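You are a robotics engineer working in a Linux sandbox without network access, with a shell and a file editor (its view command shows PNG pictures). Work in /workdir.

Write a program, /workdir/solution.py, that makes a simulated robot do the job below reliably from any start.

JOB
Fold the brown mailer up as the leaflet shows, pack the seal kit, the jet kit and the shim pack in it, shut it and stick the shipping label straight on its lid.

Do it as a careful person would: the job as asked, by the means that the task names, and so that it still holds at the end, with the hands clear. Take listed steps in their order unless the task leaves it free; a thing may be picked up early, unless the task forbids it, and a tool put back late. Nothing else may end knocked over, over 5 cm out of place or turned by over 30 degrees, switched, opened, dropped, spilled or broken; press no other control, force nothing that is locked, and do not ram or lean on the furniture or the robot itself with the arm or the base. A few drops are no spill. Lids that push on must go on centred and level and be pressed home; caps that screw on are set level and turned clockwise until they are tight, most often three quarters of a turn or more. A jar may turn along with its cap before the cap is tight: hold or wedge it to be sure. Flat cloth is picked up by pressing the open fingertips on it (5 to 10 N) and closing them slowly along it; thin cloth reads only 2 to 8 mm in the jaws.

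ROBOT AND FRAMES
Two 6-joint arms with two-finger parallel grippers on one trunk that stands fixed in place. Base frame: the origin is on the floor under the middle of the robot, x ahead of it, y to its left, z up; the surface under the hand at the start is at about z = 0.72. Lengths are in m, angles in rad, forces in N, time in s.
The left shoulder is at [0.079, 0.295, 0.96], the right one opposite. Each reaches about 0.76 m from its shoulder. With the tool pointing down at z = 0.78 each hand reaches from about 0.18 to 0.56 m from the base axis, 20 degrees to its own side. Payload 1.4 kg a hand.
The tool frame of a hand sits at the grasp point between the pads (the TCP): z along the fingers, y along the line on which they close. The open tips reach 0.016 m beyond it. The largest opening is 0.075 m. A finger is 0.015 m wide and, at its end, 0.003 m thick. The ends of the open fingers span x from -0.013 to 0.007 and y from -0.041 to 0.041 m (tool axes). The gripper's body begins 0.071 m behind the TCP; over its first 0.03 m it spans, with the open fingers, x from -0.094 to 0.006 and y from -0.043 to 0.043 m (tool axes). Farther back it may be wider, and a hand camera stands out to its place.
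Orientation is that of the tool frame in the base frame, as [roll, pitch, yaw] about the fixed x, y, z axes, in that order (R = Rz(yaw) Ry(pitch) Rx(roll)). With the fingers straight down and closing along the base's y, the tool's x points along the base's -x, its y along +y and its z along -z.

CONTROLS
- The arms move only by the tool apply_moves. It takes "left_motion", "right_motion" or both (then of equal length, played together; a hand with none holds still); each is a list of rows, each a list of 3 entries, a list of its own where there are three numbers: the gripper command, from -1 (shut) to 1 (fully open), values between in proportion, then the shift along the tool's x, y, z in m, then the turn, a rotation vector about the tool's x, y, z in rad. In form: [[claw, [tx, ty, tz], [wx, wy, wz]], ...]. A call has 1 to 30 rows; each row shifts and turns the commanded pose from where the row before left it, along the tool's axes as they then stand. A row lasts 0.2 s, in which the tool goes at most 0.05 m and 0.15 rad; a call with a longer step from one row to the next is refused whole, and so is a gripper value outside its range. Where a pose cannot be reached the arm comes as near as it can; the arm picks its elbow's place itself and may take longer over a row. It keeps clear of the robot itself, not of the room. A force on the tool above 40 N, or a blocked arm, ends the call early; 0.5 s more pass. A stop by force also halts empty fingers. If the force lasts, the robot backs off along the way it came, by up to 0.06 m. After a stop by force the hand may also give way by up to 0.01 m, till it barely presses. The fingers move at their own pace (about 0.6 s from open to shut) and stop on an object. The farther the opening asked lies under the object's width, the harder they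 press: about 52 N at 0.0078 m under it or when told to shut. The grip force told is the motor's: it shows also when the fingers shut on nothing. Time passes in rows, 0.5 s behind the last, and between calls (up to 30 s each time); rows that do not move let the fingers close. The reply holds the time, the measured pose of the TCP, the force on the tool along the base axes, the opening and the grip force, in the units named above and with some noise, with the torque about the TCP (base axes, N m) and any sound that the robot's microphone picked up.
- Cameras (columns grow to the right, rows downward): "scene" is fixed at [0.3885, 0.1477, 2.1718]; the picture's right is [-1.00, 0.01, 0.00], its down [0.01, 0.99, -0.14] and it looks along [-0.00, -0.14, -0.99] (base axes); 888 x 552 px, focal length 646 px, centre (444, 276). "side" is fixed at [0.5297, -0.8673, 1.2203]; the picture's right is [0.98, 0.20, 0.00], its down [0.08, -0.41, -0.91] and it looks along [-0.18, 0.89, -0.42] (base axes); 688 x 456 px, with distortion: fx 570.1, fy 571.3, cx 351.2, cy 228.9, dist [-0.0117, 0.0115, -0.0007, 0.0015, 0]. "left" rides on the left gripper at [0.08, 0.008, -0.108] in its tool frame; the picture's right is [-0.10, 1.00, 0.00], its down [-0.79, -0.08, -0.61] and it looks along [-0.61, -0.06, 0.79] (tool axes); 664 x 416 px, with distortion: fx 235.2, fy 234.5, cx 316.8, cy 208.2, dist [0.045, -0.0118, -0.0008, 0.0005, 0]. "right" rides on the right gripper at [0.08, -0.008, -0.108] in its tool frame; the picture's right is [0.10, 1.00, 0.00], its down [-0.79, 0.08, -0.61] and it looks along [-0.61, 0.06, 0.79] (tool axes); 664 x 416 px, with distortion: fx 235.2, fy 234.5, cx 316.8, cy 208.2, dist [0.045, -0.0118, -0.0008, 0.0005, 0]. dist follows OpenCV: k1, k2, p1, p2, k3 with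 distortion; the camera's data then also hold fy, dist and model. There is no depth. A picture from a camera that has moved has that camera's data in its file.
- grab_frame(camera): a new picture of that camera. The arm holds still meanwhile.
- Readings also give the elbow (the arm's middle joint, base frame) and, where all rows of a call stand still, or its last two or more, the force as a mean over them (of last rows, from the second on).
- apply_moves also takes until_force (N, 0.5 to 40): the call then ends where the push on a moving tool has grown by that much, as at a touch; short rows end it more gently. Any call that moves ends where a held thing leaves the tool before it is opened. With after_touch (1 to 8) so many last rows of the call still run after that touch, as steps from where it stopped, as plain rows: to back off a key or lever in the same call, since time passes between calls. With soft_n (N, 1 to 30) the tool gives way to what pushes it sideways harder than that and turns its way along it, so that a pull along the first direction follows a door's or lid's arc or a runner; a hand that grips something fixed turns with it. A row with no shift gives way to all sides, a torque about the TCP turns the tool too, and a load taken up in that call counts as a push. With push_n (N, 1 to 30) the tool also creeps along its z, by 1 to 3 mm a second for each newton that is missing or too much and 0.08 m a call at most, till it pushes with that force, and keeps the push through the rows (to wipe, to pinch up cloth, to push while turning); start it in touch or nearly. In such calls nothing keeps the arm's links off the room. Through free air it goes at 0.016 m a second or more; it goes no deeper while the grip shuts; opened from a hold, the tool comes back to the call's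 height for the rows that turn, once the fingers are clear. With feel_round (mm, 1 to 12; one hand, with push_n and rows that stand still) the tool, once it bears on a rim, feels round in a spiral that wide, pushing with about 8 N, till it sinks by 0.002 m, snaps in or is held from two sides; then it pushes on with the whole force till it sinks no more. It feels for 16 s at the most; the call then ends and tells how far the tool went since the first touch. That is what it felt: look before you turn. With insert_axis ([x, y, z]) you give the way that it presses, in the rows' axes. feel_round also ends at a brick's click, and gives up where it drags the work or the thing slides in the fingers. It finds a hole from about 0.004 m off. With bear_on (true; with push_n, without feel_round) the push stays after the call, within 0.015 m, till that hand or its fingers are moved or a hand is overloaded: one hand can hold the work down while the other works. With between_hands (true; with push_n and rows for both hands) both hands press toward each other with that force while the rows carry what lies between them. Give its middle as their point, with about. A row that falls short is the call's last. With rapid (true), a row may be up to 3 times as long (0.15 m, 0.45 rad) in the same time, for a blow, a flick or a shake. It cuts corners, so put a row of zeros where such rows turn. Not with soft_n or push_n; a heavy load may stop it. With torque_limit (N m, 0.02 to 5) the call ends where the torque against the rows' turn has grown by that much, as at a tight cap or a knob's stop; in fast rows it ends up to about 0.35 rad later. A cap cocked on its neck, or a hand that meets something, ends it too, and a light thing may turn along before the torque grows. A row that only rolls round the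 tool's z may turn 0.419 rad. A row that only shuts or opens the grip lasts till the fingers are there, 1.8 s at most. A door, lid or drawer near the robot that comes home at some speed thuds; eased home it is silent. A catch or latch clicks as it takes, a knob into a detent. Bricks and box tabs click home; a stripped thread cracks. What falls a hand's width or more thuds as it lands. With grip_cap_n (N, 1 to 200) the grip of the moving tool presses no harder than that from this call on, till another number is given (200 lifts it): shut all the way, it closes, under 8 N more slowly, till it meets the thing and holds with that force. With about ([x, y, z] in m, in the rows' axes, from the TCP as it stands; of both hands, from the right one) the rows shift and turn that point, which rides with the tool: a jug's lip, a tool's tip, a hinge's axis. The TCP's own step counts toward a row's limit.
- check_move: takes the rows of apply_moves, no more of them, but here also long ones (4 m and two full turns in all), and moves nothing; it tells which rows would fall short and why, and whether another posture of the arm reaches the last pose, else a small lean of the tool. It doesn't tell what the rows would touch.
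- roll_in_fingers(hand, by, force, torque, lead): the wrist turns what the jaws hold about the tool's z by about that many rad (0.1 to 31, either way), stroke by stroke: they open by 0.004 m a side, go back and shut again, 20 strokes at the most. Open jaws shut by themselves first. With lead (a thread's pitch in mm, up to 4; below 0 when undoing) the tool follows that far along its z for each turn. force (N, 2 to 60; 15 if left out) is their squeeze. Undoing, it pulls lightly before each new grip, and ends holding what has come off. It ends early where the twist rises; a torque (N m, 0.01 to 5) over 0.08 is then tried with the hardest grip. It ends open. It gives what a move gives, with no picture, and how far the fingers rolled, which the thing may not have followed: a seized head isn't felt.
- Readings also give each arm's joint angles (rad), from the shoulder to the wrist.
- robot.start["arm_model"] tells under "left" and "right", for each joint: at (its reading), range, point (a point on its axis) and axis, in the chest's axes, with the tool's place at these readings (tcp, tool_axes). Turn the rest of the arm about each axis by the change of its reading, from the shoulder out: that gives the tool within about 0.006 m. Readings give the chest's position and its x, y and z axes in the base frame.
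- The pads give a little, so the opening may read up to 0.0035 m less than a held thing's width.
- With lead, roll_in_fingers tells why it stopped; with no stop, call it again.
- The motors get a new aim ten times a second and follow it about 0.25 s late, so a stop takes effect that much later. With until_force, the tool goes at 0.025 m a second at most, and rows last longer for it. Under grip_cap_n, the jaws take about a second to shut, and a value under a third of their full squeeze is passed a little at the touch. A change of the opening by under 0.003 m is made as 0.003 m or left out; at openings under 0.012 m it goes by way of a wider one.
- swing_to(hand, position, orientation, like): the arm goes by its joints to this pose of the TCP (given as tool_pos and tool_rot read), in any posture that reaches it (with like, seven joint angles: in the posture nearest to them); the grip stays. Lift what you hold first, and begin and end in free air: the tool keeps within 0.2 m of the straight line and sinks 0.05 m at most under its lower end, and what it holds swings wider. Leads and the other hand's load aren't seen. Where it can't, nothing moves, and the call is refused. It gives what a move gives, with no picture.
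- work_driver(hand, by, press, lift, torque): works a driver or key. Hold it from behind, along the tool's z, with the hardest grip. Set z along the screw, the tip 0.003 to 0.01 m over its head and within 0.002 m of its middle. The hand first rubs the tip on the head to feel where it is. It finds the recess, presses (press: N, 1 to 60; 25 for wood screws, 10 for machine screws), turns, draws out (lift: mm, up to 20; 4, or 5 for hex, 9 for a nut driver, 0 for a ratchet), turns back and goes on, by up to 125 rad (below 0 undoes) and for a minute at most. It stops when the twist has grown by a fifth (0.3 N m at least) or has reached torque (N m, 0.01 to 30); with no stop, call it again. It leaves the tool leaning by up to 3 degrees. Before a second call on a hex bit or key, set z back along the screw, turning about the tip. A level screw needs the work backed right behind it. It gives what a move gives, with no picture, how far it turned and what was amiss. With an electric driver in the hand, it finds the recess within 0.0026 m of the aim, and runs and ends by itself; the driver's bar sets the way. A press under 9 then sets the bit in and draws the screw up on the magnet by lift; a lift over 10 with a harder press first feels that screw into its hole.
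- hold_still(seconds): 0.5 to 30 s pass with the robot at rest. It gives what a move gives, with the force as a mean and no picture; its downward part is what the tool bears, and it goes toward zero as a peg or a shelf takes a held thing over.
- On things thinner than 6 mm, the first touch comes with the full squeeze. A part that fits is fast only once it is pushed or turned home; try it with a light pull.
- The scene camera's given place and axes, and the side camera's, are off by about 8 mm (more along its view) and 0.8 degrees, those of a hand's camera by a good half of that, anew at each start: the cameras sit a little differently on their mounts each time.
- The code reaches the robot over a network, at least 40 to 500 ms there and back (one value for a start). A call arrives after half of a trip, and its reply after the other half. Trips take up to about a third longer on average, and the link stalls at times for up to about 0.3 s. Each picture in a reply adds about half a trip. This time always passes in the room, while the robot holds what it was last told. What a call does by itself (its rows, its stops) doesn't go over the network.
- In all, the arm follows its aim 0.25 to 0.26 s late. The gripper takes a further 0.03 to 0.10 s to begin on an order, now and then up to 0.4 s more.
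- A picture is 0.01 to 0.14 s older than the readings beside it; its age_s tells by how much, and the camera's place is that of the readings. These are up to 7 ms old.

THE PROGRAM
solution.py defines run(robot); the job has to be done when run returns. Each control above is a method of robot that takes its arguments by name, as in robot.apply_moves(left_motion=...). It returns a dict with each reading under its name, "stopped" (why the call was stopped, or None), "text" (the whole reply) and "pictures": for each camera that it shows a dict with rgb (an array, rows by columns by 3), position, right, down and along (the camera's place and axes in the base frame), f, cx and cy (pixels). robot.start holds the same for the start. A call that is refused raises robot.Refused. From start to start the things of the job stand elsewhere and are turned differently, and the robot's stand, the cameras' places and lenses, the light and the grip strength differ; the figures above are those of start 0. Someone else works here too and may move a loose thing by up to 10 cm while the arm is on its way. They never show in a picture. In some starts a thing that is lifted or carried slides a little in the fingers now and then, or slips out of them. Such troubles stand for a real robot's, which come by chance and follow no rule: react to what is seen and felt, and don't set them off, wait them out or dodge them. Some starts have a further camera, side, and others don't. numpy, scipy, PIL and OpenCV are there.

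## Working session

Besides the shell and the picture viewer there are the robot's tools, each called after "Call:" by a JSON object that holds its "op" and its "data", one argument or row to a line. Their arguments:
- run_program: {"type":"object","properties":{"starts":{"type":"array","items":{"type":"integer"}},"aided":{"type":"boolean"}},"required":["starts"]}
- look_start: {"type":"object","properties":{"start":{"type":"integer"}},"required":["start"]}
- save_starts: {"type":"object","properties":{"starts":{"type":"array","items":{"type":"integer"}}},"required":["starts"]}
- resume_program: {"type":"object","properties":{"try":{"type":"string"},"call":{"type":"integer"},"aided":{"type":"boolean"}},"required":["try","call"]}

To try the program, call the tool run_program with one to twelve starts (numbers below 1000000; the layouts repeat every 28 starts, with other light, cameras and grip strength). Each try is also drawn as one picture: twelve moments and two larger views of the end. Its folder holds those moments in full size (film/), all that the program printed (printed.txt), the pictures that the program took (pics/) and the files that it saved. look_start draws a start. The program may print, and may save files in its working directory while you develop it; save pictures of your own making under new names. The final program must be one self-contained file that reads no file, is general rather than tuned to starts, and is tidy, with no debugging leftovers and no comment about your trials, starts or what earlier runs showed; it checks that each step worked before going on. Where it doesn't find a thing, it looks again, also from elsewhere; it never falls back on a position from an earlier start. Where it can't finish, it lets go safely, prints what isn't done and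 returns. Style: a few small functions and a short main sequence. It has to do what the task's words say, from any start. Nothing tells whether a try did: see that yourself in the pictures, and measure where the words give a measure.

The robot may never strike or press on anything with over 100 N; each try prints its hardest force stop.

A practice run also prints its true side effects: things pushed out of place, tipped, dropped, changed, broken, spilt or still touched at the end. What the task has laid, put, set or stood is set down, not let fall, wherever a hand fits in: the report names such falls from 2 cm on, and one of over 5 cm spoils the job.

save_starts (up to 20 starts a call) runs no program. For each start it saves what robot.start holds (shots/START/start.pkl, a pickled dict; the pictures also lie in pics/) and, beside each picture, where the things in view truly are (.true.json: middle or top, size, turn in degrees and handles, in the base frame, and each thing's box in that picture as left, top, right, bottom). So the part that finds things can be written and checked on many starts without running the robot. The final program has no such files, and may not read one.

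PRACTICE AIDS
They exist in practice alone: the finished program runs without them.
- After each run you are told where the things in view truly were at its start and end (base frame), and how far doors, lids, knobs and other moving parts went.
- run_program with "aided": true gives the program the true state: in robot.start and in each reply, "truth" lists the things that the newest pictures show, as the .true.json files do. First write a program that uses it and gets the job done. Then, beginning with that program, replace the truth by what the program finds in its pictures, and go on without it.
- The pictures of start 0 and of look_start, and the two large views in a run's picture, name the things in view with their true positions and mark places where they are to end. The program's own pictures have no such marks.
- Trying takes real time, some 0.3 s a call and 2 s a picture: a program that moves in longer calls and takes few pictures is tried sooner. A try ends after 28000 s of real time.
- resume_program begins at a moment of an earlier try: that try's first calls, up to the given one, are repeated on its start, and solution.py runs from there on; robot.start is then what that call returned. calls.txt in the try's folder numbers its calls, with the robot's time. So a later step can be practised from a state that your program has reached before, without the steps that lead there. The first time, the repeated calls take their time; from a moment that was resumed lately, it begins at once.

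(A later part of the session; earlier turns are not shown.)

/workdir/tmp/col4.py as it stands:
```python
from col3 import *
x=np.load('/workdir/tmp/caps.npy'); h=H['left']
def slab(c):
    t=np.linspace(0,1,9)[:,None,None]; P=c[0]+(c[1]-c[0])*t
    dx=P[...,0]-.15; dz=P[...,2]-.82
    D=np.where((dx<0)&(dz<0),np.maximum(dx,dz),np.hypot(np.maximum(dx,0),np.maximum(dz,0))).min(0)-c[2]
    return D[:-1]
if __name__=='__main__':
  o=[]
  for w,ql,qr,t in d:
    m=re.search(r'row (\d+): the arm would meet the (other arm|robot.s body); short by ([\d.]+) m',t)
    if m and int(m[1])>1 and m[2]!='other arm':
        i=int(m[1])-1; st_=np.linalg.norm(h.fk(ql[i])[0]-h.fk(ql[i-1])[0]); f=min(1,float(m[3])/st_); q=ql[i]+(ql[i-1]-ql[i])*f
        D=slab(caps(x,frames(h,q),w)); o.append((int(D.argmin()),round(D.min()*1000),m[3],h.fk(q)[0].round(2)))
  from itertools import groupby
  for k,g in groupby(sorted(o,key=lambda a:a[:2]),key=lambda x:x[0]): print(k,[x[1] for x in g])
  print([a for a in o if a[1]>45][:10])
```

```bash
cd /workdir; cat src/a_geo.py src/b_arm.py src/c_see.py
```

```text
"""Fold a mailer from its flat blank, pack three kits in it, shut it and label it.

Places on the mailer are given in its own frame: u to the right, v to the back (the lid's side),
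z up from the table. A side s is +1 (right) or -1 (left). Angles are in degrees.
"""
import cv2
import numpy as np
from scipy.spatial.transform import Rotation

TABLE = .72
TIP = .016                                  # the fingertips lie this far beyond the TCP
OPEN = .075
STIFFNESS = np.array([80, 80, 80, 10, 10, 10.])   # of the joints, N m / rad
JOINTS = [0, 1, 3, 4, 5, 6]                 # the readings that belong to real joints
HAND = {1: 'right', -1: 'left'}
U, V, Z = np.eye(3)
DOWN = np.diag([-1., 1, -1])


class GiveUp(Exception):
    """A step cannot be done."""


# ---------------------------------------------------------------- geometry

def sin(a):
    return np.sin(np.radians(a))


def cos(a):
    return np.cos(np.radians(a))


def wrap(a, period=360):
    return (a + period / 2) % period - period / 2


def turn(vector):
    return cv2.Rodrigues(np.array(vector, float))[0]


def turn_vector(R):
    return Rotation.from_matrix(R).as_rotvec()


def rx(a):
    return turn(U * np.radians(a))


def ry(a):
    return turn(V * np.radians(a))


def rz(a):
    return turn(Z * np.radians(a))


def frame(pose):
    """Origin and axes of a pose (x, y, yaw) on the table."""
    return np.array([pose[0], pose[1], TABLE]), rz(pose[2])


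def place(points, pose):
    origin, axes = frame(pose)
    return origin + np.asarray(points) @ axes.T


def rectangle(u0, u1, v0, v1, z=0.):
    return np.array([(u0, v0, z), (u1, v0, z), (u1, v1, z), (u0, v1, z)])


# ---------------------------------------------------------------- the blank

def make_panels():
    """name: (parent, direction across the crease, place of the crease, outline on the flat blank)"""
    def whole(half):
        return half + [(-u, v) for u, v in half[::-1]]
    panels = {
        'base': (None, U, 0, whole([(.1035, -.0615), (.1035, .0615)])),
        'front wall': ('base', -V, .0615, whole([(.1, -.1325), (.1, -.0615)])),
        'back wall': ('base', V, .0615, whole([(.1, .0615), (.1, .1326)])),
        'lid': ('back wall', V, .1326, whole([(.0915, .1326), (.0915, .2515)])),
        'tuck': ('lid', V, .2515,
                 whole([(.0873, .2515), (.0873, .298), (.085, .307), (.079, .3135), (.069, .316)]))}
    ear = [(.1, .0645), (.158, .0645), (.158, .116), (.134, .13), (.1, .13)]
    inner = [(.2505, .0195), (.2535, .022), (.2535, .043), (.2505, .0455), (.2505, .056), (.181, .0595)]
    wing = [(.0915, .1345), (.11, .1405), (.125, .15), (.141, .167), (.154, .187), (.154, .223), (.0915, .2435)]
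    for s, side in HAND.items():
        for name, parent, crease, outline in [
                ('front ear', 'front wall', .1, [(u, -v) for u, v in ear[::-1]]),
                ('back ear', 'back wall', .1, ear),
                ('outer wall', 'base', .1035, rectangle(.1035, .1743, -.0625, .0625)[:, :2]),
                ('wall top', side + ' outer wall', .1743, rectangle(.1743, .181, -.0595, .0595)[:, :2]),
                ('inner wall', side + ' wall top', .181, [(u, -v) for u, v in inner[::-1]] + inner),
                ('wing', 'lid', .0915, wing)]:
            panels[f'{side} {name}'] = (parent, s * U, crease, [(s * u, v) for u, v in outline][::s])
    return {name: (*p[:3], np.array([(u, v, 0) for u, v in p[3]])) for name, p in panels.items()}


PANELS = make_panels()
HALF = .00135                               # half the card's thickness


def panel_frames(folds):
    """Turn and shift of each panel, in the mailer's frame, with the creases at these angles."""
    frames = {'base': (np.eye(3), Z * HALF)}
    for name, (parent, out, crease, _) in list(PANELS.items())[1:]:
        R, t = frames[parent]
        T = turn(np.radians(folds.get(name, 0)) * np.array([out[1], -out[0], 0]))
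        frames[name] = R @ T, t + R @ (out - T @ out) * crease
    return frames


def on_panel(name, folds, u, v, z=0):
    R, t = panel_frames(folds)[name]
    return t + R @ [u, v, z]


def outlines(folds):
    return [t + PANELS[name][3] @ R.T for name, (R, t) in panel_frames(folds).items()]


def make_rim():
    """Points along the panels' edges: panel number, place, direction."""
    rim = []
    for i, (*_, outline) in enumerate(PANELS.values()):
        for a, b in zip(outline, np.roll(outline, -1, 0)):
            length = np.linalg.norm(b - a)
            rim += [(i, a + (b - a) * d / length, (b - a) / length) for d in np.arange(.004, length - .003, .006)]
    return [np.array(column) for column in zip(*rim)]


RIM_PANEL, RIM_POINT, RIM_WAY = make_rim()


# ---------------------------------------------------------------- arms

class Arm:
    """Kinematics of one arm, and what it was last told."""

    def __init__(self, start, name):
        model, chest = start['arm_model'][name], np.array(start['chest position'])
        self.name = name
        self.zero = np.array(model['at'])[JOINTS]
        self.range = np.array(model['range'])[JOINTS]
        self.points = np.array(model['point'])[JOINTS] + chest
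        self.axes = np.array(model['axis'])[JOINTS]
        self.axes /= np.linalg.norm(self.axes, axis=1)[:, None]
        self.tcp = np.array(model['tcp']) + chest
        self.tool = Rotation.from_matrix(np.array(model['tool_axes']).T).as_matrix()
        self.offset = np.zeros(6)           # true joint angles less their readings
        self.opening = OPEN
        self.reset(start)

    def reset(self, reply):
        self.q = self.told = self.read(reply)
        self.force, self.contact = np.zeros(3), np.zeros(3)

    def read(self, reply):
        return np.array(reply[self.name + '_joint angles'])[JOINTS]

    def chain(self, q):
        """The TCP, the tool's axes, and a point and the axis of each joint."""
        R, t, points, axes = np.eye(3), np.zeros(3), [], []
        for point, axis, angle in zip(self.points, self.axes, q - self.zero):
            points.append(R @ point + t)
            axes.append(R @ axis)
            T = turn(axis * angle)
            t, R = t + R @ (point - T @ point), R @ T
        return R @ self.tcp + t, R @ self.tool, np.array(points), np.array(axes)

    def tip(self, q):
        """Where the point between the fingertips truly is at these readings, and the tool's axes."""
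        p, R = self.chain(q + self.offset)[:2]
        return p + R[:, 2] * TIP, R

    def solve(self, tip, R, q):
        """The readings near q that put the fingertips at this pose; None if out of reach."""
        for _ in range(40):
            p, R0, points, axes = self.chain(q + self.offset)
            error = np.r_[tip - R[:, 2] * TIP - p, .3 * turn_vector(R @ R0.T)]
            if np.linalg.norm(error) < 1e-4:
                break
            J = np.vstack([np.cross(axes, p - points).T, .3 * axes.T])
            step = J.T @ np.linalg.solve(J @ J.T + 1e-4 * np.eye(6), error)
            q = np.clip(q + step * min(1, .4 / np.abs(step).max()), self.range[:, 0] + .03, self.range[:, 1] - .03)
        return q if np.linalg.norm(error) < .004 else None

    def loaded(self, q, force, contact):
        """The command that makes the soft joints, standing at q, push with this force at that point of the tool."""
        p, R, points, axes = self.chain(q + self.offset)
        return q + np.cross(axes, p + R @ (contact + TIP * Z) - points) @ force / STIFFNESS


# ---------------------------------------------------------------- seeing

class View:
    """A picture, freed of distortion, with its camera. A hand's camera also has its arm's readings."""

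    def __init__(self, picture, name, arm=None, q=None):
        self.name, self.arm, self.q = name, arm, q
        self.lens = np.array([[picture['f'], 0, picture['cx'] - .5],
                              [0, picture.get('fy', picture['f']), picture['cy'] - .5], [0, 0, 1]])
        rgb = np.ascontiguousarray(picture['rgb'])
        if 'dist' in picture:
            rgb = cv2.undistort(rgb, self.lens, np.array(picture['dist']))
        self.rgb = cv2.GaussianBlur(rgb.astype(np.float32), (0, 0), .6)
        self.tint = np.log((self.rgb[..., 0] + 10) / (self.rgb[..., 1] + 10))
        self.card = np.clip((self.tint - .04) / .05, 0, 1) - np.clip((-.08 - self.tint) / .08, 0, 1)
        self.p = np.array(picture['position'])
        self.R = np.array([picture[k] for k in ('right', 'down', 'along')]).T
        if arm:
            p, R = arm.chain(q)[:2]
            self.p, self.R = R.T @ (self.p - p), R.T @ self.R

    def aim(self, state):
        """Set the camera's true pose from the corrections in state."""
        fix = np.array([state.get((self.name, i), 0) for i in range(12)])
        p, R = self.p + fix[:3], turn(np.radians(fix[3:6])) @ self.R
        if self.arm:
            tcp, tool = self.arm.chain(self.q + np.radians(fix[6:]))[:2]
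            p, R = tcp + tool @ p, tool @ R
        self.eye, self.axes = p, R
        return self

    def project(self, points):
        d = (points - self.eye) @ self.axes
        return np.clip(d[..., :2] / np.maximum(d[..., 2:], .005), -9, 9) * self.lens[[0, 1], [0, 1]] + self.lens[:2, 2]

    def mask(self, polygons):
        return fill(self.tint.shape, [self.project(polygon) for polygon in polygons])


def fill(shape, polygons):
    mask = np.zeros(shape, np.float32)
    for polygon in polygons:
        cv2.fillPoly(mask, [np.round(polygon * 16).astype(np.int32)], 1, cv2.LINE_8, 4)
    return mask


def sample(image, pixels):
    return cv2.remap(image, pixels.astype(np.float32), None, cv2.INTER_LINEAR)


def search(view, image, polygons, pose, span, yaws, cell=.004, height=0., border=0):
    """The pose within span of this one at which the polygons cover the most of image, and their mean cover.

    With a border (in cells), what lies in that band around them counts against the pose.
    """
    def flat(points):
        return (view.eye + (points - view.eye) * (view.eye[2] - TABLE - height) / (view.eye[2] - points[:, 2:]))[:, :2]
    shapes = [[(flat(place(p, (*pose[:2], yaw))) - pose[:2]) / cell for p in polygons] for yaw in yaws]
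    r, n = int(max(np.abs(p).max() for shape in shapes for p in shape)) + border + 2, int(span / cell)
    steps = np.arange(-r - n, r + n + 1) * cell
    grid = np.stack(np.broadcast_arrays(pose[0] + steps, pose[1] + steps[:, None], TABLE + height), -1)
    top, best = sample(image, view.project(grid)), (-np.inf,)
    for yaw, shape in zip(yaws, shapes):
        mask = fill((2 * r + 1,) * 2, [p + r for p in shape])
        disc = cv2.getStructuringElement(cv2.MORPH_ELLIPSE, (2 * border + 1,) * 2)
        _, score, _, (i, j) = cv2.minMaxLoc(cv2.matchTemplate(top, 2 * mask - cv2.dilate(mask, disc), cv2.TM_CCORR))
        best = max(best, (score, score / mask.sum(), pose[0] + (i - n) * cell, pose[1] + (j - n) * cell, yaw))
    return np.array(best[2:]), best[1]


def pose_of(state):
    return np.array([state['x'], state['y'], state['yaw']])


def rim_points(state, shift=0):
    R, t = map(np.array, zip(*panel_frames(state).values()))
    return place(np.einsum('nij,nj->ni', R[RIM_PANEL], RIM_POINT + shift) + t[RIM_PANEL], pose_of(state))


def silhouette(view, state):
    return view.mask([place(outline, pose_of(state)) for outline in outlines(state)])


def edges(view, state, reach):
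    """Where the picture shows the mailer's silhouette against the green table, within reach pixels of the model.

    Gives the numbers of the rim points found, their normals in the picture and their places along them.
    """
    a = view.aim(state).project(rim_points(state))
    way, out, up = (view.project(rim_points(state, shift)) - a
                    for shift in (RIM_WAY * .001, np.cross(RIM_WAY, Z) * .001, Z * HALF))
    normal = way[:, ::-1] * [1, -1] / (np.linalg.norm(way, axis=1)[:, None] + 1e-9)
    normal *= np.sign((normal * out).sum(1))[:, None]
    edge = a + normal * np.abs((normal * up).sum(1))[:, None]
    free = sample(silhouette(view, state), (edge + normal * 2.5)[:, None])[:, 0] < .1
    steps = np.arange(-reach - 4, reach + 4.1, .5)
    tint = sample(view.tint, edge[:, None] + normal[:, None] * steps[:, None])
    windows = np.lib.stride_tricks.sliding_window_view(tint, 17, 1)
    inside, outside = windows[..., :5].mean(-1), windows[..., -5:].mean(-1)
    drop = windows[..., 6:8].mean(-1) - windows[..., 9:11].mean(-1)
    drop = np.where((inside > .06) & (outside < -.12), drop / (1 + .5 * np.abs(steps[8:-8]) / reach), 0)
    i = np.flatnonzero(free & (drop.max(1) > .05))
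    j = drop[i].argmax(1)
    share = np.clip((windows[i, j, 4:13] - outside[i, j, None]) / (inside - outside)[i, j, None], 0, 1)
    return i, normal[i], (a[i] * normal[i]).sum(1) + steps[j + 4] + (share.sum(1) - .5) / 2


def fit(views, state, spread, reaches):
    """Adjust the entries of state named in spread (their likely errors) till the model's edges lie on the pictures'.

    Gives the new state and how many edge points agree with it in each view.
    """
    keys, sigma, first, x = list(spread), np.array(list(spread.values())), dict(state), np.zeros(len(spread))

    def moved(x):
        return {**first, **{key: first.get(key, 0) + change for key, change in zip(keys, x * sigma)}}

    def misses(x):
        state = moved(x)
        points = rim_points(state)
        return [(view.aim(state).project(points[i]) * normal).sum(1) - seen for view, (i, normal, seen) in zip(views, found)]

    for reach in reaches:
        found = [edges(view, moved(x), reach) for view in views]
        miss = np.concatenate(misses(x))
        J = np.array([np.concatenate(misses(x + step * .01)) - miss for step in np.eye(len(x))]).T / .01
        change = np.zeros(len(x))
        for width in np.array([.6, .4, .25, .2, .2]) * reach:
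            weighted = J.T / (1 + ((miss + J @ change) / width) ** 2) / 6
            change = -np.linalg.solve(weighted @ J + np.eye(len(x)), weighted @ miss + x)
        x = x + change
    return moved(x), [int((np.abs(miss) < 1.5).sum()) for miss in misses(x)]
```

```bash
cd /workdir; cat dev/lib2.py dev/card.py dev/steps.py dev/mk dev/mock.py
```

```text
import numpy as np, cv2, pickle, time
from scipy.spatial.transform import Rotation as Rot
T0=time.time()
np.set_printoptions(linewidth=200,suppress=True,precision=4)
TABLE=0.72; TIP=0.016; OPEN=.075
KP=np.array([80,80,80,10,10,10.])
U,V,Z=np.eye(3)
def rotv(v):
    v=np.asarray(v,float); a=np.linalg.norm(v)
    if a<1e-12: return np.eye(3)
    k=v/a; K=np.array([[0,-k[2],k[1]],[k[2],0,-k[0]],[-k[1],k[0],0]])
    return np.eye(3)+np.sin(a)*K+(1-np.cos(a))*K@K
def logr(R): return Rot.from_matrix(R).as_rotvec()
def rx(d): return rotv([np.radians(d),0,0])
def ry(d): return rotv([0,np.radians(d),0])
def rz(d): return rotv([0,0,np.radians(d)])
def sin(d): return np.sin(np.radians(d))
def cos(d): return np.cos(np.radians(d))
DOWN=np.diag([-1.,1,-1])
def at(p,R,w=OPEN,side=None,F=(0,0,0),rows=1,step=None,grip=None,h=0):
    y=0 if side is None else np.sign(R[:,1]@side)*w/2
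    return dict(p=np.array(p,float)-R[:,1]*y,R=R,w=w if grip is None else grip,F=np.array(F,float),rows=rows,step=step,y=y,h=h)
HAND={1:'right',-1:'left'}
K6=[0,1,3,4,5,6]
class Hand:
    def __init__(s,start,h,off):
        m=start['arm_model'][h]; c=np.array(start['chest position']); s.name=h
        s.at=np.array(m['at'])[K6]; s.rng=np.array(m['range'])[K6]; s.pt=np.array(m['point'])[K6]+c; s.ax=np.array(m['axis'])[K6]
        s.ax/=np.linalg.norm(s.ax,axis=1)[:,None]
        s.tcp=np.array(m['tcp'])+c; s.R=np.array(m['tool_axes']).T; s.R=Rot.from_matrix(s.R).as_matrix(); s.off=np.radians(off)
        s.q=np.array(start[h+'_joint angles'])[K6]; s.cmd=s.q; s.w=OPEN; s.F=np.zeros(3)
    def fk(s,q):
        R=np.eye(3); t=np.zeros(3); P=[];A=[]
        for i in range(6):
            P.append(R@s.pt[i]+t); A.append(R@s.ax[i])
            Ri=rotv(s.ax[i]*(q[i]-s.at[i])); t=t+R@(s.pt[i]-Ri@s.pt[i]); R=R@Ri
        return R@s.tcp+t,R@s.R,np.array(P),np.array(A)
    def true(s,q):
        p,R,_,_=s.fk(q+s.off); return p+R[:,2]*TIP,R
    def ik(s,p,R,q):
        p=p-R[:,2]*TIP; q=np.array(q)
        for _ in range(60):
            p0,R0,P,A=s.fk(q+s.off); e=np.r_[p-p0,0.3*logr(R@R0.T)]
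            if np.linalg.norm(e)<2e-5: break
            J=np.vstack([np.cross(A,p0-P).T,0.3*A.T])
            d=J.T@np.linalg.solve(J@J.T+1e-4*np.eye(6),e); d*=min(1,0.4/np.abs(d).max())
            q=np.clip(q+d,s.rng[:,0]+.03,s.rng[:,1]-.03)
        return q,np.linalg.norm(e)
    def load(s,q,F,y=0,h=0):
        p,R,P,A=s.fk(q+s.off); return q+np.cross(A,p+R@[0,y,TIP-h]-P)@F/KP
    def plan(s,way,step,turn=.13):
        q=s.q; p,R=s.true(q); out=[]; F=s.F; c0=s.cmd; y=getattr(s,'y',0)
        for w in way:
            p1,R1,F1=w['p'],w['R'],w['F']
            v=logr(R.T@R1); n=int(np.ceil(max(w['rows'],np.linalg.norm(p1-p)/(w['step'] or step),np.linalg.norm(v)/turn,np.linalg.norm((F1-F)*[1,1,.4])/4)))
            for i in range(1,n+1):
                q,e=s.ik(p+(p1-p)*i/n,R@rotv(v*i/n),q)
                if e>1e-3: raise RuntimeError(f'{s.name} cannot reach {p+(p1-p)*i/n} {e} {q}')
                f=F+(F1-F)*i/n; c=s.load(q,f,y+(w['y']-y)*i/n,w['h']); (a,A),(b,B)=s.fk(c0)[:2],s.fk(c)[:2]
                m=int(max(np.linalg.norm(b-a)/.046,np.linalg.norm(logr(A.T@B))/.14))+1
                out+=[(q,c0+(c-c0)*j/m,w['w'],f) for j in range(1,m+1)]; c0=c
            p,R,F=p1,R1,F1; y=s.y=w['y']
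        return out
    def rows(s,plan):
        out=[]; p,R=s.fk(s.cmd)[:2]
        for q,c,w,f in plan:
            p1,R1=s.fk(c)[:2]; out.append([float(w/.0375-1),(R.T@(p1-p)).tolist(),logr(R.T@R1).tolist()]); p,R=p1,R1
        s.q,s.cmd,s.w,s.F=plan[-1]
        return out
SHORT={'front wall':'F','back wall':'B','lid':'LID','lid tuck':'TK'}
class Bot:
    def __init__(s,robot,off):
        s.robot=robot; s.r=robot.start; s.seen={}; s.fold={}
        st=pickle.load(open('/workdir/shots/24/start.pkl','rb'))
        s.H={h:Hand(st,h,off[h]) for h in('left','right')}
        if any(t['name']=='brown mailer' for t in s.r.get('truth',[])): s.locate()
    def locate(s):
        t=[t for t in s.r['truth'] if t['name']=='brown mailer'][0]
        s.o=np.array([*t['centre'][:2],TABLE]); s.M=rz(t['yaw'])
    def W(s,w): return dict(w,p=s.o+s.M@w['p'],R=s.M@w['R'],F=s.M@w['F'])
    def tip(s,h):
        p,R=s.H[h].true(np.array(s.r[h+'_joint angles'])[K6]); return s.M.T@(p-s.o)
    def here(s,side,d=(0,0,0),**k):
        H=s.H[HAND[side]]; p,R=H.true(H.q); k.setdefault('w',H.w); return at(s.M.T@(p-s.o)+d,s.M.T@R,**k)
    def go(s,step=.035,world=False,say='',fold={},**ways):
        opts={k:ways.pop(k) for k in list(ways) if k not in('left','right')}
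        plans={h:s.H[h].plan([w if world else s.W(w) for w in way],step) for h,way in ways.items()}
        n=max(map(len,plans.values()))
        plans={h:[p[min(i,len(p)-1)] for i in range(n)] for h,p in plans.items()}
        f0=dict(s.fold); s.fold.update(fold)
        if 'watch' in s.r: s.r['watch'](s,plans,say,f0,s.fold)
        s.done=1
        for i in range(0,n,30):
            rows={h+'_motion':s.H[h].rows(p[i:i+30]) for h,p in plans.items()}
            s.r=s.robot.apply_moves(**rows,**opts)
            if 'short' in s.r['text']: raise RuntimeError(say+s.r['text'][-400:]+s.sound())
            if s.r['stopped']: 
                print('STOP',n,s.r['stopped'][:70])
                for h,H in s.H.items(): H.q=H.cmd=np.array(s.r[h+'_joint angles'])[K6]; H.F=np.zeros(3)
                s.done=(i+int(s.r['stopped'].split('row ')[1].split()[0].strip(':,')))/n
                if not opts.get('until_force') and 'left the tool' not in s.r['stopped']: raise RuntimeError('stop')
                break
            if s.sound(): print(s.sound())
        if say=='': return
        t=[t for t in s.r.get('truth',[]) if t['name']=='brown mailer']
        print(say,end=' ')
        for h in ways:
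            c=s.M.T@(s.H[h].true(s.H[h].q)[0]-s.o); t=s.tip(h); f=lambda x:','.join(f'{a:.0f}' for a in x)
            print(h[0],f(t*1000),'e',f((t-c)*1000),'F',f(s.M.T@s.r[h+'_force']),f"w{s.r[h+'_grip_width']*1000:.0f}",end=' ')
        print(s.state())
    def sound(s):
        return ' '.join(l for l in s.r['text'].split('\n') if l and not l.startswith(('left_','right_','time_s','chest','left joints','right joints')))[:300]
    def state(s):
        o=[]
        for t in s.r.get('truth',[]):
            n=t['name']
            if n=='brown mailer':
                d=s.M.T@(np.array(t['centre'])-s.o)*1000; y=(t['yaw']-np.degrees(np.arctan2(s.M[1,0],s.M[0,0]))+180)%360-180
                o.append(f"M{d[0]:.0f},{d[1]:.0f},{d[2]:.0f}/{y:.0f}/{t['tilt']}")
            elif 'now' in t:
                n=n[13:]; n=SHORT.get(n,''.join(w[0] for w in n.split()))
                if abs(t['now']-s.seen.get(n,0))>1.4: o.append(n+f"={t['now']:.0f}"); s.seen[n]=t['now']
        return ' '.join(o)
    def track(s):
        if not any(t['name']=='brown mailer' for t in s.r['truth']): s.pic('scene')
        s.locate()
    def pic(s,*cs):
        for c in cs:
            x=s.robot.grab_frame(camera=c)
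            if 'truth' in x: s.r['truth']=x['truth']; print('pic',s.state())
        return x['pictures'][c]
    def wait(s,t):
        s.r=s.robot.hold_still(seconds=t); print('wait',s.state())
    def ang(s,n): return [t['now'] for t in s.r['truth'] if t['name']=='brown mailer '+n][0]
    def mv(s,side,way,**k): s.go(**{HAND[side]:way},**k)
    def ck(s,name):
        pickle.dump(({h:(H.q,H.cmd,H.w,H.F) for h,H in s.H.items()},s.o,s.M,s.seen,s.robot.n,s.fold),open(f'ck_{name}.pkl','wb')); print('CK',name,s.robot.n,'sim',s.r['time_s'],'real',round(time.time()-T0))
class Count:
    def __init__(s,robot,n=0): s.r=robot; s.n=n; s.start=robot.start
    def __getattr__(s,k):
        def f(**a): s.n+=1; return getattr(s.r,k)(**a)
        return f
def begin(robot,run=None,ck=None):
    b=Bot(Count(robot),OFF24)
    if ck:
        Q,b.o,b.M,b.seen,b.robot.n,b.fold=pickle.load(open(f'/workdir/runs/{run:03d}_start24/ck_{ck}.pkl','rb'))
        for h,x in Q.items(): H=b.H[h]; H.q,H.cmd,H.w,H.F=x
    return b
OFF24={'right':[-.19,.87,-.45,2.09,2.52,3.08],'left':[-.47,.16,.56,.23,.88,5.01]}
def both(half): return half+[(-u,v) for u,v in half[::-1]]
PANELS={'base':(None,U,0,both([(.1035,-.0615),(.1035,.0615)])),
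 'front wall':('base',-V,.0615,both([(.1,-.1325),(.1,-.0615)])),
 'back wall':('base',V,.0615,both([(.1,.0615),(.1,.1326)])),
 'lid':('back wall',V,.1326,both([(.0915,.1326),(.0915,.2515)])),
 'tuck flap':('lid',V,.2515,both([(.0873,.2515),(.0873,.298),(.085,.307),(.079,.3135),(.069,.316)]))}
for s_,n_ in HAND.items():
    for m_,par_,d_,o_ in[('front ear','front wall',.1,[(.1,-.13),(.134,-.13),(.158,-.116),(.158,-.0645),(.1,-.0645)]),
      ('back ear','back wall',.1,[(.1,.0645),(.158,.0645),(.158,.116),(.134,.13),(.1,.13)]),
      ('outer wall','base',.1035,[(.1035,-.0625),(.1743,-.0625),(.1743,.0625),(.1035,.0625)]),
      ('wall top',n_+' outer wall',.1743,[(.1743,-.0595),(.181,-.0595),(.181,.0595),(.1743,.0595)]),
      ('inner wall',n_+' wall top',.181,[(.181,-.0595),(.2505,-.056),(.2505,.056),(.181,.0595)]),
      ('lid wing','lid',.0915,[(.0915,.1345),(.11,.1405),(.125,.15),(.141,.167),(.154,.187),(.154,.223),(.0915,.2435)])]:
        PANELS[n_+' '+m_]=(par_,s_*U,d_,[(s_*u,v) for u,v in o_][::s_])
def panel(name,fold):
    parent,out,d,_=PANELS[name]
    if parent is None: return np.eye(3),Z*.00135
    R,t=panel(parent,fold); T=rotv(np.cross(out,Z)*np.radians(fold.get(name,0)))
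    return R@T,t+R@(out*d-T@out*d)
def on(name,fold,u,v,z=0):
    R,t=panel(name,fold); return t+R@[u,v,z]
def across(s,out=0,front=0,yaw=0):
    "jaws close along u, the hand's back points to +v"
    return ry(s*out)@rx(front)@rz(90+s*yaw)@DOWN
def along(s,out=0,front=0,yaw=0):
    "jaws close along v, the hand's back points to the middle"
    return rx(front)@ry(s*out)@rz(90+s*(90-yaw))@DOWN
def hold(b,s,u=.088,v=.07,w=OPEN,lean=27,N=20,z=.10):
    R=along(s,lean); H=b.H[HAND[s]]
    b.mv(s,[b.here(s,rows=1),b.here(s,(0,0,.02))]*bool(H.F.any())+[at((s*u,v,z),R,w),at((s*u,v,.018),R,w),at((s*u,v,.003),R,w,step=.01),at((s*u,v,.003),R,w,F=(0,0,-N))],say='hold')
def lift(b,s,hinge,out,r,Rf,top=38,press=19,cap=12,z0=.10,say='',push=.012):
    hinge=np.array(hinge,float); out=np.array(out,float); w=min(OPEN,r+.012); back=r-w-push
    P=lambda d,z,l,**k:at(hinge+out*d+Z*z,Rf(l),w,out,**k)
    Q=lambda l,**k:at(hinge+out*back+Z*.0027,Rf(l),w,-out,**k)
    C=lambda **k:dict(Q(2,**k),y=Q(2)['y']*.3)
    b.mv(s,[P(r+.008,z0,7),P(r+.008,.012,7),P(r+.008,-.001,7,F=-3*Z,step=.008),P(r-push,-.001,7,F=-3*Z-2*out,step=.007),P(r-push,-.001,7,F=-3*Z-2*out)],say=say+' push')
    b.mv(s,[C(F=-press*Z-2*out,rows=3),C(F=-press*Z-2*out,grip=w-.005,rows=3)],say='shut',grip_cap_n=cap)
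    b.mv(s,[Q(-4,F=-press*Z,grip=w-.008),Q(-10,F=-press*Z,grip=0),Q(-top,F=-press*Z,grip=0),Q(-top,F=-press*Z,grip=0,rows=2)],say='turn',grip_cap_n=cap)
    held='watch' in b.r or b.r[HAND[s]+'_grip_width']>r-.02 or .62<b.done<1
    b.mv(s,[Q(-top,F=-8*Z,grip=OPEN,rows=2),Q(-top,grip=OPEN),b.here(s,(0,0,.015),w=OPEN),dict(P(r+.006,.06,5),w=OPEN)],say='off',grip_cap_n=200)
    b.track()
    return held
def flatten(b,s,hinge,out,r,Rf,N,lean=10,hold=2):
    hinge=np.array(hinge,float); out=np.array(out,float); q=r-.022
    P=lambda d,z,l,w=OPEN,**k:at(hinge+out*d+Z*z,Rf(l),w,out,**k)
    T=lambda a:N*(Z*cos(a)-out*sin(a))
    A=lambda a,l,w=.038,k=1,**o:P(q*cos(a)+.00135*sin(a),.00135+q*sin(a)-.00135*cos(a),l,w,F=k*T(a),**o)
    b.mv(s,[P(r+.008,.03,25),P(r+.006,.005,30),P(r-.016,.006,30,step=.012,F=.5*T(60)),P(r*cos(40)-.013,r*sin(40)-.018,30,step=.012,F=.8*T(50)),A(60,25,.05,step=.012),A(85,15,step=.015,rows=2)],say='shovel')
    b.mv(s,[A(a,lean) for a in(100,115,130)],say='flat')
    b.mv(s,[A(a,lean) for a in(145,160)]+[A(178,lean,k=1.8,rows=2),A(178,lean,k=1.8,rows=hold)],say='flat')
    b.mv(s,[A(165,lean,k=.5,rows=2),A(140,lean,k=.3),P(-q*.6,.10,lean,.038)],say='off')
def inner(b,s):
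    r=lift(b,s,(s*.181,-.015,0),s*U,.0695,lambda l:across(s,l,max(0,-l)*.3),36,say="inner"); b.fold[HAND[s]+" inner wall"]=14; return r
def ear_lift(b,s):
    return lift(b,s,(s*.1,.09,0),s*U,.058,lambda l:across(s,l,max(0,-l)*.4),40,19,10,say='ear')
def ear_flat(b,s):
    flatten(b,s,(s*.1,.09,0),s*U,.058,lambda l:across(s,l,max(0,l-5)*.8),3.2); b.fold[HAND[s]+' back ear']=93
def front_lift(b,s,u=.04):
    for r in(.071,.069): lift(b,s,(u,-.0615,0),-V,r,lambda l:along(s,max(0,-l)*.45,l),38,z0=.06,say='front')
    b.fold['front wall']=24
def front_fold(b,s,u=.03,r=.049,t=15):
    def G(a,w=0,da=0,dv=0,r=r,**k):
        g=pinch('front wall',{'front wall':a},s*u,-.0615-r,V*cos(t)-s*U*sin(t),-s*U*cos(t)-V*sin(t),0,**k)
        return at(g['p']+dv*V,rx(da)@g['R'],w,-V*sin(a)-Z*cos(a),**k)
    A=lambda v,z,w=.05,**k:at((s*u,v,z),G(58)['R'],w,-V,**k)
    b.mv(s,[A(-.15,.06),A(-.136,.013,step=.02),A(-.118,.011,step=.008)],say='under')
    b.mv(s,[dict(G(a,0,a-58),rows=2) for a in(30,45,58)]+[G(58,rows=2,F=-4*Z)],say='pinch',fold={'front wall':58})
    dv=.335-b.o[0]
    b.mv(s,[G(a,F=-5*Z) for a in(66,78,90)],say='turn',fold={'front wall':90})
    b.mv(s,[G(90,dv=dv,F=-2*Z-2*V,step=.02),G(90,dv=dv,F=-2*Z-2*V,rows=2)],say='pull')
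    b.o=b.o+b.M@((b.tip(HAND[s])-G(90)['p'])*[1,1,0] if 'watch' not in b.r else dv*V)
    b.mv(s,[G(a,F=-6*Z) for a in(90,100,110,120,131,131)],say='turn',fold={'front wall':131})
    def K(a,l,N,w=.032,**k): return at(on('front wall',{'front wall':a},s*u,-.0615-r,-.00135),rx(41-l)@G(131)['R'],w,-V,F=-N*Z+V*min(N,10)*.4*sin(a),**k)
    b.mv(s,[K(133,41,8,.02,rows=2),K(138,28,12),K(141,10,14),K(146,8,24,rows=2),K(150,8,32,rows=2),K(152,8,32,rows=10)],say='press',fold={'front wall':150})
    for a in(160,168):
        b.mv(s,[K(a,8,30,rows=15)],say='press',fold={'front wall':a})
    b.mv(s,[K(165,8,12,rows=2),K(150,8,4),K(130,8,2),K(110,5,1),K(92,0,0),K(88,0,0,.04),at((s*u,-.0615,.13),K(88,0,0)['R'],.04)],say='off',fold={'front wall':92})
def ear_grip(s,a,f,w=0,N=0,P=0,**k):
    d=V*cos(a+45)+Z*sin(a+45)
    return at(np.array([s*.099,.0615,.00135])+.054*d,across(s,0,f),w,F=-N*Z-s*P*U,**k)
def take_ear(b,s,a,f,du=0):
    g=ear_grip(s,a,f,.06); g['p']=g['p']+s*du*U
    b.mv(s,[dict(ear_grip(s,a,f+8,.06),p=g['p']+.05*Z-.01*V),g,ear_grip(s,a,f,0,rows=4)],say='pinch',grip_cap_n=200)
    if 'watch' not in b.r and b.r[HAND[s]+'_grip_width']<.001: raise RuntimeError('missed')
def turn_wall(b,s,a0,a1,f):
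    b.mv(s,[ear_grip(s,a,f+a-a0+4*min(1,(a-a0)/10),N=4) for a in np.linspace(a0,a1,6)],say='raise',fold={'back wall':a1})
def leave_ear(b,s):
    b.mv(s,[b.here(s,w=.03,rows=3),b.here(s,(s*.01,-.03,.05),w=.03)],say='leave')
def away(b,s,z=.13): b.mv(s,rise(b,s,z)+[at((s*.2,.02,z),across(s,15,15),.06)],say='away')
def pinch(name,fold,u,v,toward,back,w=0,z=0,**k):
    R,t=panel(name,fold); zz=np.array(toward,float); x=-np.array(back,float)
    return at(t+R@[u,v,z],R@np.c_[x,np.cross(zz,x),zz],w,**k)
def rise(b,s,z=.14,w=None):
    H=b.H[HAND[s]]; h=b.here(s); k={} if w is None else dict(w=w)
    return [b.here(s,rows=2)]*bool(H.F.any())+[b.here(s,(0,0,max(z-h['p'][2],.01)),**k)]
def press(b,s,u,v,R,w,N=18,z=.12):
    b.mv(s,rise(b,s,z)+[at((u,v,z),R,w),at((u,v,.018),R,w),at((u,v,.003),R,w,step=.01),at((u,v,.003),R,w,F=(0,0,-N))],say='hold')
def drag(b,x,y,yaw=-90,N=5,u=.15,v=-.01):
    M=b.M.T@rz(yaw); o=b.M.T@(np.array([x,y,TABLE])-b.o); ways={}
    for s,h in HAND.items():
        p=np.array([s*u,v,.003]); q=o+M@p; R=across(s,10,10); F=-N*Z+2.5*(q-p)/(np.linalg.norm(q-p)+.002)
        ways[h]=[[at(p+.1*Z,R,0),at(p+.015*Z,R,0),at(p,R,0,step=.01),at(p,R,0,F=-N*Z)],[at(q,M@R,0,F=F,rows=10),at(q,M@R,0,F=F,rows=2),at(q,M@R,0,rows=2),at(q+.11*Z,M@R,0)]]
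    for i in(0,1): b.go(**{h:w[i] for h,w in ways.items()},say='drag')
    if 'watch' in b.r: [t for t in b.r['truth'] if t['name']=='brown mailer'][0].update(centre=[x,y,.721],yaw=yaw)
    b.track()
def front_ear(b,s,fw=87,top=165,r=.038):
    n=HAND[s]+' front ear'; G=lambda a,w=0,d=.018,r=r,**k:pinch(n,{'front wall':fw,n:a},s*(.1+r),-.13+d,V,s*U,w,**k)
    b.fold[n]=-41
    b.mv(s,rise(b,s)+[G(20,OPEN,-.06,.008,z=-.028),G(20,OPEN,r=.008,z=-.028)],say='ear')
    b.mv(s,[G(20,.06,z=-.004),G(24,rows=4)],say='pinch',fold={n:24})
    b.mv(s,[G(a,F=-1.5*Z) for a in np.linspace(24,top,11)]+[G(top,rows=8)],say='twist',fold={n:top})
    b.mv(s,[G(a) for a in np.linspace(top,95,5)]+[G(95,.03,rows=3),G(95,.03,-.05)],say='off',fold={n:92})
def side_point(s,al,ph,r,v=0):
    be=np.interp(ph,[0,55,140,180],[0,14,95,90]); th=al+ph
    x=.0708*cos(al)+.0067*cos(al+be)+r*cos(th)+.00135*sin(th); z=.00135+.0708*sin(al)+.0067*sin(al+be)+r*sin(th)-.00135*cos(th)
    return np.array([s*(.1035+x),v,z])
def roll(b,s,H):
    R=lambda l,f:across(s,l,f); I=-s*U; me,other=HAND[s],HAND[-s]
    X=lambda x,z,**k:at((s*(.1035+x),-.015,z),R(42,25),0,**k)
    def C(al,ph,l,w,r=.038,n=3,t=0,**k):
        th=al+ph; k_=np.clip((al-15)/60,0,1)
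        return at(side_point(s,al,ph,r,-.015+.023*k_)+s*U*.003*np.clip((180-th)/60,0,1),R(l,25+14*k_),w,I,step=.014,F=n*(Z*cos(th)+I*sin(th))+t*(Z*sin(th)-I*cos(th)),**k)
    b.go(**{me:[X(.16,.1),X(.162,.014),X(.16,.006,rows=2),X(.135,.006,step=.012),X(.118,.018,step=.01,F=1.5*Z+2*I),X(.10,.03,step=.012,F=2*Z+2*I)],other:[H(85,0)]*3+[H(85,2)]},say='under')
    b.fold[me+' inner wall']=14
    for a,f,g in[(85,3,[(15,45,38,0),(25,42,34,0),(35,42,30,0),(50,42,25,0,.034),(65,40,20,0,.03),(78,42,15,.03,.026)]),(86,4,[(88,55,10,.05,.026,4),(90,75,8,.06,.028,5,1)]),(88,4,[(90,95,6,.065,.034,5,1),(90,115,4,.065,.042,5,1)]),(89,0,[(90,130,2,.06,.046,4),(90,145,0,.05,.05,4)]),(89,0,[(90,160,-2,.035,.052,3),(90,172,-4,.02,.052,1)])]:
        al,ph=g[-1][:2]; be=np.interp(ph,[0,55,140,180],[0,14,95,90])
        b.go(**{me:[C(*x) for x in g],other:[H(a,f)]},say=str(g[-1][:2]),fold={me+' outer wall':al,me+' wall top':be,me+' inner wall':ph-be})
def click(b,s,H):
    A=lambda w,N=0,z=.015,v=.014,**k:at((s*.102,v,z),across(s,-4,40),w,F=-N*Z,h=.08,**k)
    b.mv(s,[A(.02,0,.02,rows=2),A(0,0,.02,rows=6)],say='clamp',grip_cap_n=25); tab(b,s)
    b.mv(s,[A(.014,0,.02,rows=3),A(.014,0,rows=2),A(.014,10,rows=3)],say='seat'); tab(b,s)
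    for N in(12,16,20,24):
        for w in(0,.014):
            b.mv(s,[A(.014-w,N),A(w,N,rows=6)],say=f'press{N}',grip_cap_n=28); tab(b,s)
            done='click' in b.r['text']
            if done: break
        if done: break
    b.mv(s,[A(w,0,rows=3),A(.03,0,rows=3),A(.03,0,.1,v=-.02)],say='off',grip_cap_n=200); tab(b,s)
def need(b,n,lo,hi=999):
    if 'watch' in b.r: return
    if not any(t['name']=='brown mailer '+n for t in b.r['truth']): b.pic('scene','side')
    a=[t['now'] for t in b.r['truth'] if t['name']=='brown mailer '+n]
    if a and not lo<=a[0]<=hi: raise RuntimeError(f'{n} {a}')
def tab(b,s,t=''):
    if 'watch' in b.r: return
    try:
        a,c,d=[b.ang(HAND[s]+' '+n) for n in('outer wall','wall top','inner wall')]
        u=103.5+70.8*cos(a)+6.7*cos(a+c)+72.5*cos(a+c+d); z=1.35+70.8*sin(a)+6.7*sin(a+c)+72.5*sin(a+c+d)
        print('   ',t,a,c,d,f'tab u={u:.1f} z={z:.1f}',walls(b))
    except IndexError: print('   ',t,'unseen')
def walls(b):
    T={t['name'][13:]:np.array(t['centre']) for t in b.r['truth'] if 'centre' in t}; o=[]
    for k in('front','back'):
        z=[T[n][2]-.72135 for n in T if n.endswith(k+' ear')]; a=[t['now'] for t in b.r['truth'] if t['name'][13:]==k+' wall']
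        o.append(a[0] if a else None)
    return o
BOX={'front wall':90,'back wall':90,**{h+' '+n:a for h in HAND.values() for n,a in(('front ear',90),('back ear',90),('outer wall',90),('wall top',85),('inner wall',95))}}
def tuck_grip(s,ta=0,w=0,r=.046,L=0,t=40,u=.03,**k):
    return pinch('tuck flap',{**BOX,'lid':L,'tuck flap':ta},s*u,.2515+r,-V*cos(t)-s*U*sin(t),V*sin(t)-s*U*cos(t),w,**k)
def hold_tuck(b,s):
    b.track(); b.mv(s,rise(b,s,.16)+[at((s*.16,0,.26),tuck_grip(s)["R"],.045),tuck_grip(s,0,.045,.085,u=.06),tuck_grip(s,0,.045,rows=4),tuck_grip(s,rows=4),tuck_grip(s,F=-8*Z)],say='tuck',grip_cap_n=200)
    if 'watch' not in b.r and b.r[HAND[s]+'_grip_width']<.001: raise RuntimeError('missed')
def wing(b,s,r=.046,z=.142):
    R=along(s,57); n=HAND[s]+' lid wing'
    A=lambda u,v,w=.052,z=z,**k:at((s*u,v,z),R,w,-V,**k)
    C=lambda a:A(.0915+r*cos(a)+.003*sin(a),.0615-r*sin(a)+.005*cos(a),F=-3*(V*cos(a)+s*U*sin(a)),step=.012)
    b.mv(s,[A(.18,.0,z=.19),A(.18,.078,z=.175),A(.14,.078)],say='behind')
    b.mv(s,[C(a) for a in(0,20,40,60,75,90)],say='sweep',fold={n:90})
    b.mv(s,[A(.055,.0155,F=-3*s*U,step=.012),A(.055,.0155,F=-3*s*U)],say='in',fold={n:128})
    W=np.linspace(.052,.012,9); S=lambda w,**k:A(.055,np.interp(w,[.012,.04,.052],[.063,.063,.0675])-w,w,**k)
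    b.mv(s,[S(w) for w in W[1:]]+[S(W[-1],rows=6)],say='squeeze',fold={n:164},grip_cap_n=200)
    b.mv(s,[S(w) for w in W[-2::-2]]+[A(.055,.0155),A(.10,.0155,step=.015),A(.17,.0155)],say='off',fold={n:90})
def close(b,r=.046):
    def K(L,ta,l,w=.03,k=1,**o):
        N=.23/r*k; T=(.24-N*(.119*cos(ta)+r))/(.119*sin(ta)); a=L+ta
        return at(on('tuck flap',{**BOX,'lid':L,'tuck flap':ta},.0,.2515+r,-.00135),along(1,20,l),w,V,F=N*(-V*cos(a)-Z*sin(a))+T*(Z*cos(a)-V*sin(a)),**o)
    P=lambda L,N=0,h=0,**o:at(on('lid',{**BOX,'lid':L},-.025,.1326+.034,-.00135)+h*Z,along(-1,45,-8),0,F=-N*(Z+.3*V*cos(L)),**o)
    b.mv(1,[tuck_grip(1,a,F=-4*Z) for a in np.linspace(0,75,6)],say='turn',fold={'tuck flap':75})
    b.mv(1,[K(2,80,72,.016,rows=2),K(5,92,58),K(15,95,48)],say='open',fold={'tuck flap':95,'lid':15})
    b.go(right=[K(30,92,45,k=.8,step=.012),K(45,88,45,k=.65,step=.012),K(45,88,45,k=.65)],left=[dict(P(45,h=.1),p=P(45)['p']+[-.12,.02,.08],rows=3)],say='down',fold={'tuck flap':88,'lid':45})
    b.mv(-1,[P(45,h=.04),P(45,h=.008,step=.015),P(48,4,step=.006)],say='land')
    b.go(right=[K(47,100,45,step=.008),K(49,114,45,step=.008),K(49,114,45)],left=[P(48,4),P(49,6)],say='tuck in',fold={'tuck flap':114,'lid':49})
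    b.go(right=[K(58,113,45,rows=3),K(68,110,45,rows=3)],left=[P(58,8,rows=3),P(68,9,rows=3)],say='enter',fold={'tuck flap':110,'lid':68})
    b.go(right=[b.here(1,(0,-.015,.01),rows=2),b.here(1,(.02,-.03,.08),rows=3)],left=[P(75,12,rows=2),P(90,16,rows=3),P(90,16,rows=3)],say='shut',fold={'tuck flap':90,'lid':90})
    b.mv(-1,[P(90,0,rows=2),P(90,0,.08)],say='off')
def pack(b,name,u):
    t=[t for t in b.r['truth'] if t['name']==name][0]; w=t['size'][1]; c=np.array(t['centre'])-.003*Z
    H=b.H['left']; yaw=(t['yaw']+90)%180-90
    for tilt in(0,8,16,24):
        R=rz(yaw-90)@across(1,-tilt*np.sign(yaw)*1,32)
        if H.ik(c+.06*Z,R,H.q)[1]<1e-4 and H.ik(c,R,H.q)[1]<1e-4 and H.ik(c+[.015,0,0],R,H.q)[1]<1e-4: break
    print(name,tilt)
    b.mv(-1,[b.W(at((-.25,-.02,.12),across(1,0,32),w+.022)),at(c+.09*Z,R,w+.022),at(c+.03*Z,R,w+.022,step=.02),at(c+.03*Z,R,w+.022,rows=2),at(c,R,w+.022,step=.01),at(c-.002*Z,R,w+.022,rows=3),at(c-.002*Z,R,0,rows=6)],world=True,say='grip',grip_cap_n=15)
    s=np.sign(u); P=across(1,-12*s,32)
    b.mv(-1,[at(c+.03*Z,R,0,step=.015),at(c+.1*Z,R,0),b.W(at((-.25,-.02,.115),P,0)),b.W(at((u,-.003,.105),P,0)),b.W(at((u,-.003,.105),P,0,rows=2))],world=True,say='over')
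    z=.012 if s else .016
    b.mv(-1,[at((u,-.003,.035),P,0,step=.02),at((u,-.003,z),P,0,step=.008),at((u,-.003,z),P,0,rows=2),at((u,-.003,z),P,w+.007,rows=4)],say='down')
    b.mv(-1,[at((u,-.003,.04),P,w+.007,step=.015),at((u,-.003,.11),P,w+.007),at((-.17,-.003,.12),P,w+.007)],say='up')
    b.pic('scene'); t=[t for t in b.r['truth'] if t['name']==name]
    if t: print(name,b.M.T@(t[0]['centre']-b.o),t[0]['yaw'],t[0]['tilt'])
def lab(b):
    if 'watch' in b.r: return
    t=[t for t in b.r['truth'] if t['name']=='shipping label']
    if t: t=t[0]; print('   label',1000*b.M.T@(t['centre']-b.o),t['yaw'],t['tilt'],t['foot_top_z'])
def label(b,u=.02,top=.0725):
    t=[t for t in b.r['truth'] if t['name']=='shipping label'][0]; M=rz(t['yaw']+90); c=np.array(t['centre']); G=lambda p:ry(p-90)@rz(90)@DOWN
    L=lambda d,z,w,p=25,**k:at(c+M@[d,0,z],M@G(p),w,**k)
    b.mv(1,[L(-.07,.1,.03,30),L(-.07,.02,.03),L(-.033,0,.03,step=.012),L(-.033,0,.03,rows=3),L(-.033,0,0,rows=4)],world=True,say='pinch',grip_cap_n=200)
    b.mv(1,[L(-.04,.015,0,step=.005),L(-.06,.08,0)],world=True,say='lift'); lab(b)
    P=lambda v,z,w=0,p=36,**k:at((u,v,top+z),rz(90)@G(p),w,**k)
    b.mv(1,[P(-.028,.08),P(-.026,.05),P(-.026,.05,rows=3)],say='over'); lab(b)
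    b.mv(1,[P(-.030,.025,step=.008),P(-.033,.004,step=.006),P(-.033,.004,rows=3)],say='lay'); lab(b); b.pic('side')
    Q=lambda v,z=0,N=0,w=0,du=0,**k:at((u+du,v,top+z),along(-1,35,0,45),w,F=-N*Z,**k)
    b.mv(-1,[Q(.035,.06),Q(.035,.015),Q(.035,0,step=.008),Q(.035,0,8,rows=3),Q(.035,.01,rows=2),Q(.018,.01),Q(.018,0,rows=2),Q(.018,0,8,rows=3),Q(.018,.01,rows=2),Q(0,.01),Q(0,rows=2),Q(0,0,14,rows=3)],say='press'); lab(b)
    b.mv(1,[P(-.033,.006,.01,rows=3),P(-.055,.006,.01,40,step=.005),P(-.055,.006,.01,40,rows=3)],say='slide'); lab(b)
    b.mv(1,[P(-.07,.006,.01,50,step=.01),P(-.07,.05,.01,50)],say='slide'); lab(b); b.pic('side')
    b.mv(-1,[Q(0,rows=3),Q(0,.02,step=.01),Q(0,.05,du=-.08),Q(0,.012,du=-.08),Q(0,du=-.08,step=.008),Q(0,0,15,du=-.08)],say='hold'); lab(b)
    W=lambda v,z=0,N=0,w=0,T=0,**k:at((u,v,top+z),along(1,25,0,45),w,F=-N*Z+T*V,**k)
    b.mv(1,[W(0,.06),W(.035,.015),W(.035,step=.008),W(.035,0,6),W(-.041,0,6,T=-5,step=.008),W(-.041,0,6,T=-5,rows=2),W(-.041,rows=2),W(-.041,.06)],say='wipe'); lab(b)
    b.mv(-1,[Q(0,du=-.08,rows=3),Q(0,.08,du=-.15)],say='off'); b.pic('side','scene'); lab(b)
#!/bin/bash
# usage: dev/mk <<'E' (run function) E
cd /workdir; cat > dev/main.py; cat dev/lib2.py dev/card.py dev/steps.py dev/main.py > solution.py; python3 dev/mock.py 24; rm -f ck_*
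"""dry run of solution.py: kinematics and clearances only"""
import sys, runpy, numpy as np, io, contextlib, traceback
sys.path.insert(0,'/workdir/tmp')
from util import start, truth
from col3 import caps, frames, segd
from col4 import slab
X=np.load('/workdir/tmp/caps.npy')
s=int(sys.argv[1]); g=runpy.run_path('/workdir/solution.py'); warn=[]
import geo
def watch(b,plans,say,f0,f1):
    card(b,plans,say,f0,f1)
    n=len(next(iter(plans.values()))); worst=(999,); ws=(999,)
    for i in range(n):
        c={h:caps(X,frames(H,plans[h][i][1] if h in plans else H.cmd),H.w) for h,H in b.H.items()}
        D=segd(c['left'],c['right']); worst=min(worst,(round(D.min()*1000),i,*map(int,np.unravel_index(D.argmin(),D.shape))))  if D.min()<.009*1+.012 else worst
        for h in plans:
            D=slab(c[h]); ws=min(ws,(round(D.min()*1000),i,int(D.argmin()))) if D.min()<.035 else ws
    if len(worst)>1 or (len(worst)==1 and False): warn.append(f'{say} arm-arm {worst} of {n}')
    if len(ws)>1: warn.append(f'{say} slab {ws} of {n}')
def card(b,plans,say,f0,f1):
    for h,p in plans.items():
        o={}
        for i in sorted(set(range(len(p)-1,-1,-2))):
            f={k:f0.get(k,0)+(f1[k]-f0.get(k,0))*(i+1)/len(p) for k in f1}
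            C=geo.cloud(b.H[h],p[i][0],max(p[i][2],.003),b.o,b.M); C.pop('tip')
            for t in OBST:
                for k,P in C.items():
                    Q=np.abs((b.o+P@b.M.T-t['centre'])@geo.rz(t['yaw']))-np.array(t['size'])/2; d=round(1000*(np.linalg.norm(np.maximum(Q,0),axis=1).min()-.033*(k=='wrist')))
                    if d<12: n=k+':'+t['name'][:7]; o[n]=min(o.get(n,(99,)),(d,i))
            for k,d in geo.clear(C,f,.005).items(): o[k]=min(o.get(k,(99,)),(d,i))
        if o: warn.append(f'{say} {h[0]}/{len(p)} '+' '.join(f'{k}={d}@{i}' for k,(d,i) in o.items()))
OBST=[t for n,t in truth(s).items() if n in('label feeder','shipping label','parts order board')]
class Mock:
    class Refused(Exception): pass
    def __init__(m):
        m.start=start(s); m.start['truth']=list(truth(s).values()); m.t=0; m.n=0; m.start['watch']=watch
        m.start['truth']=[t for t in m.start['truth'] if 'now' not in t]+[{'name':'brown mailer '+n,'now':45.} for n in ['front wall','back wall','lid','lid tuck']+[a+' '+b for a in('left','right') for b in('back ear','front ear','outer wall','wall top','inner wall','lid wing')]]
    def rep(m):
        r=dict(m.start); r['stopped']=None; r['text']=''; return r
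    def apply_moves(m,**k):
        n=len(k.get('left_motion') or k.get('right_motion')); m.t+=.2*n+.8; m.n+=1
        for h in('left','right'):
            for row in k.get(h+'_motion') or []:
                assert np.linalg.norm(row[1])<=.05 and np.linalg.norm(row[2])<=.15,row
        return m.rep()
    def check_move(m,**k): return m.rep()
    def grab_frame(m,camera): m.t+=1; return m.rep()
    def hold_still(m,seconds): m.t+=seconds; return m.rep()
m=Mock(); buf=io.StringIO()
try:
    with contextlib.redirect_stdout(buf): g['run'](m)
except Exception as e:
    print([l[:20] for l in buf.getvalue().split('\n')[-3:]]); print([f'{f.name}:{f.lineno}' for f in traceback.extract_tb(e.__traceback__)][1:],repr(e))
print('\n'.join(warn)); print('mock time',round(m.t),'calls',m.n)
```

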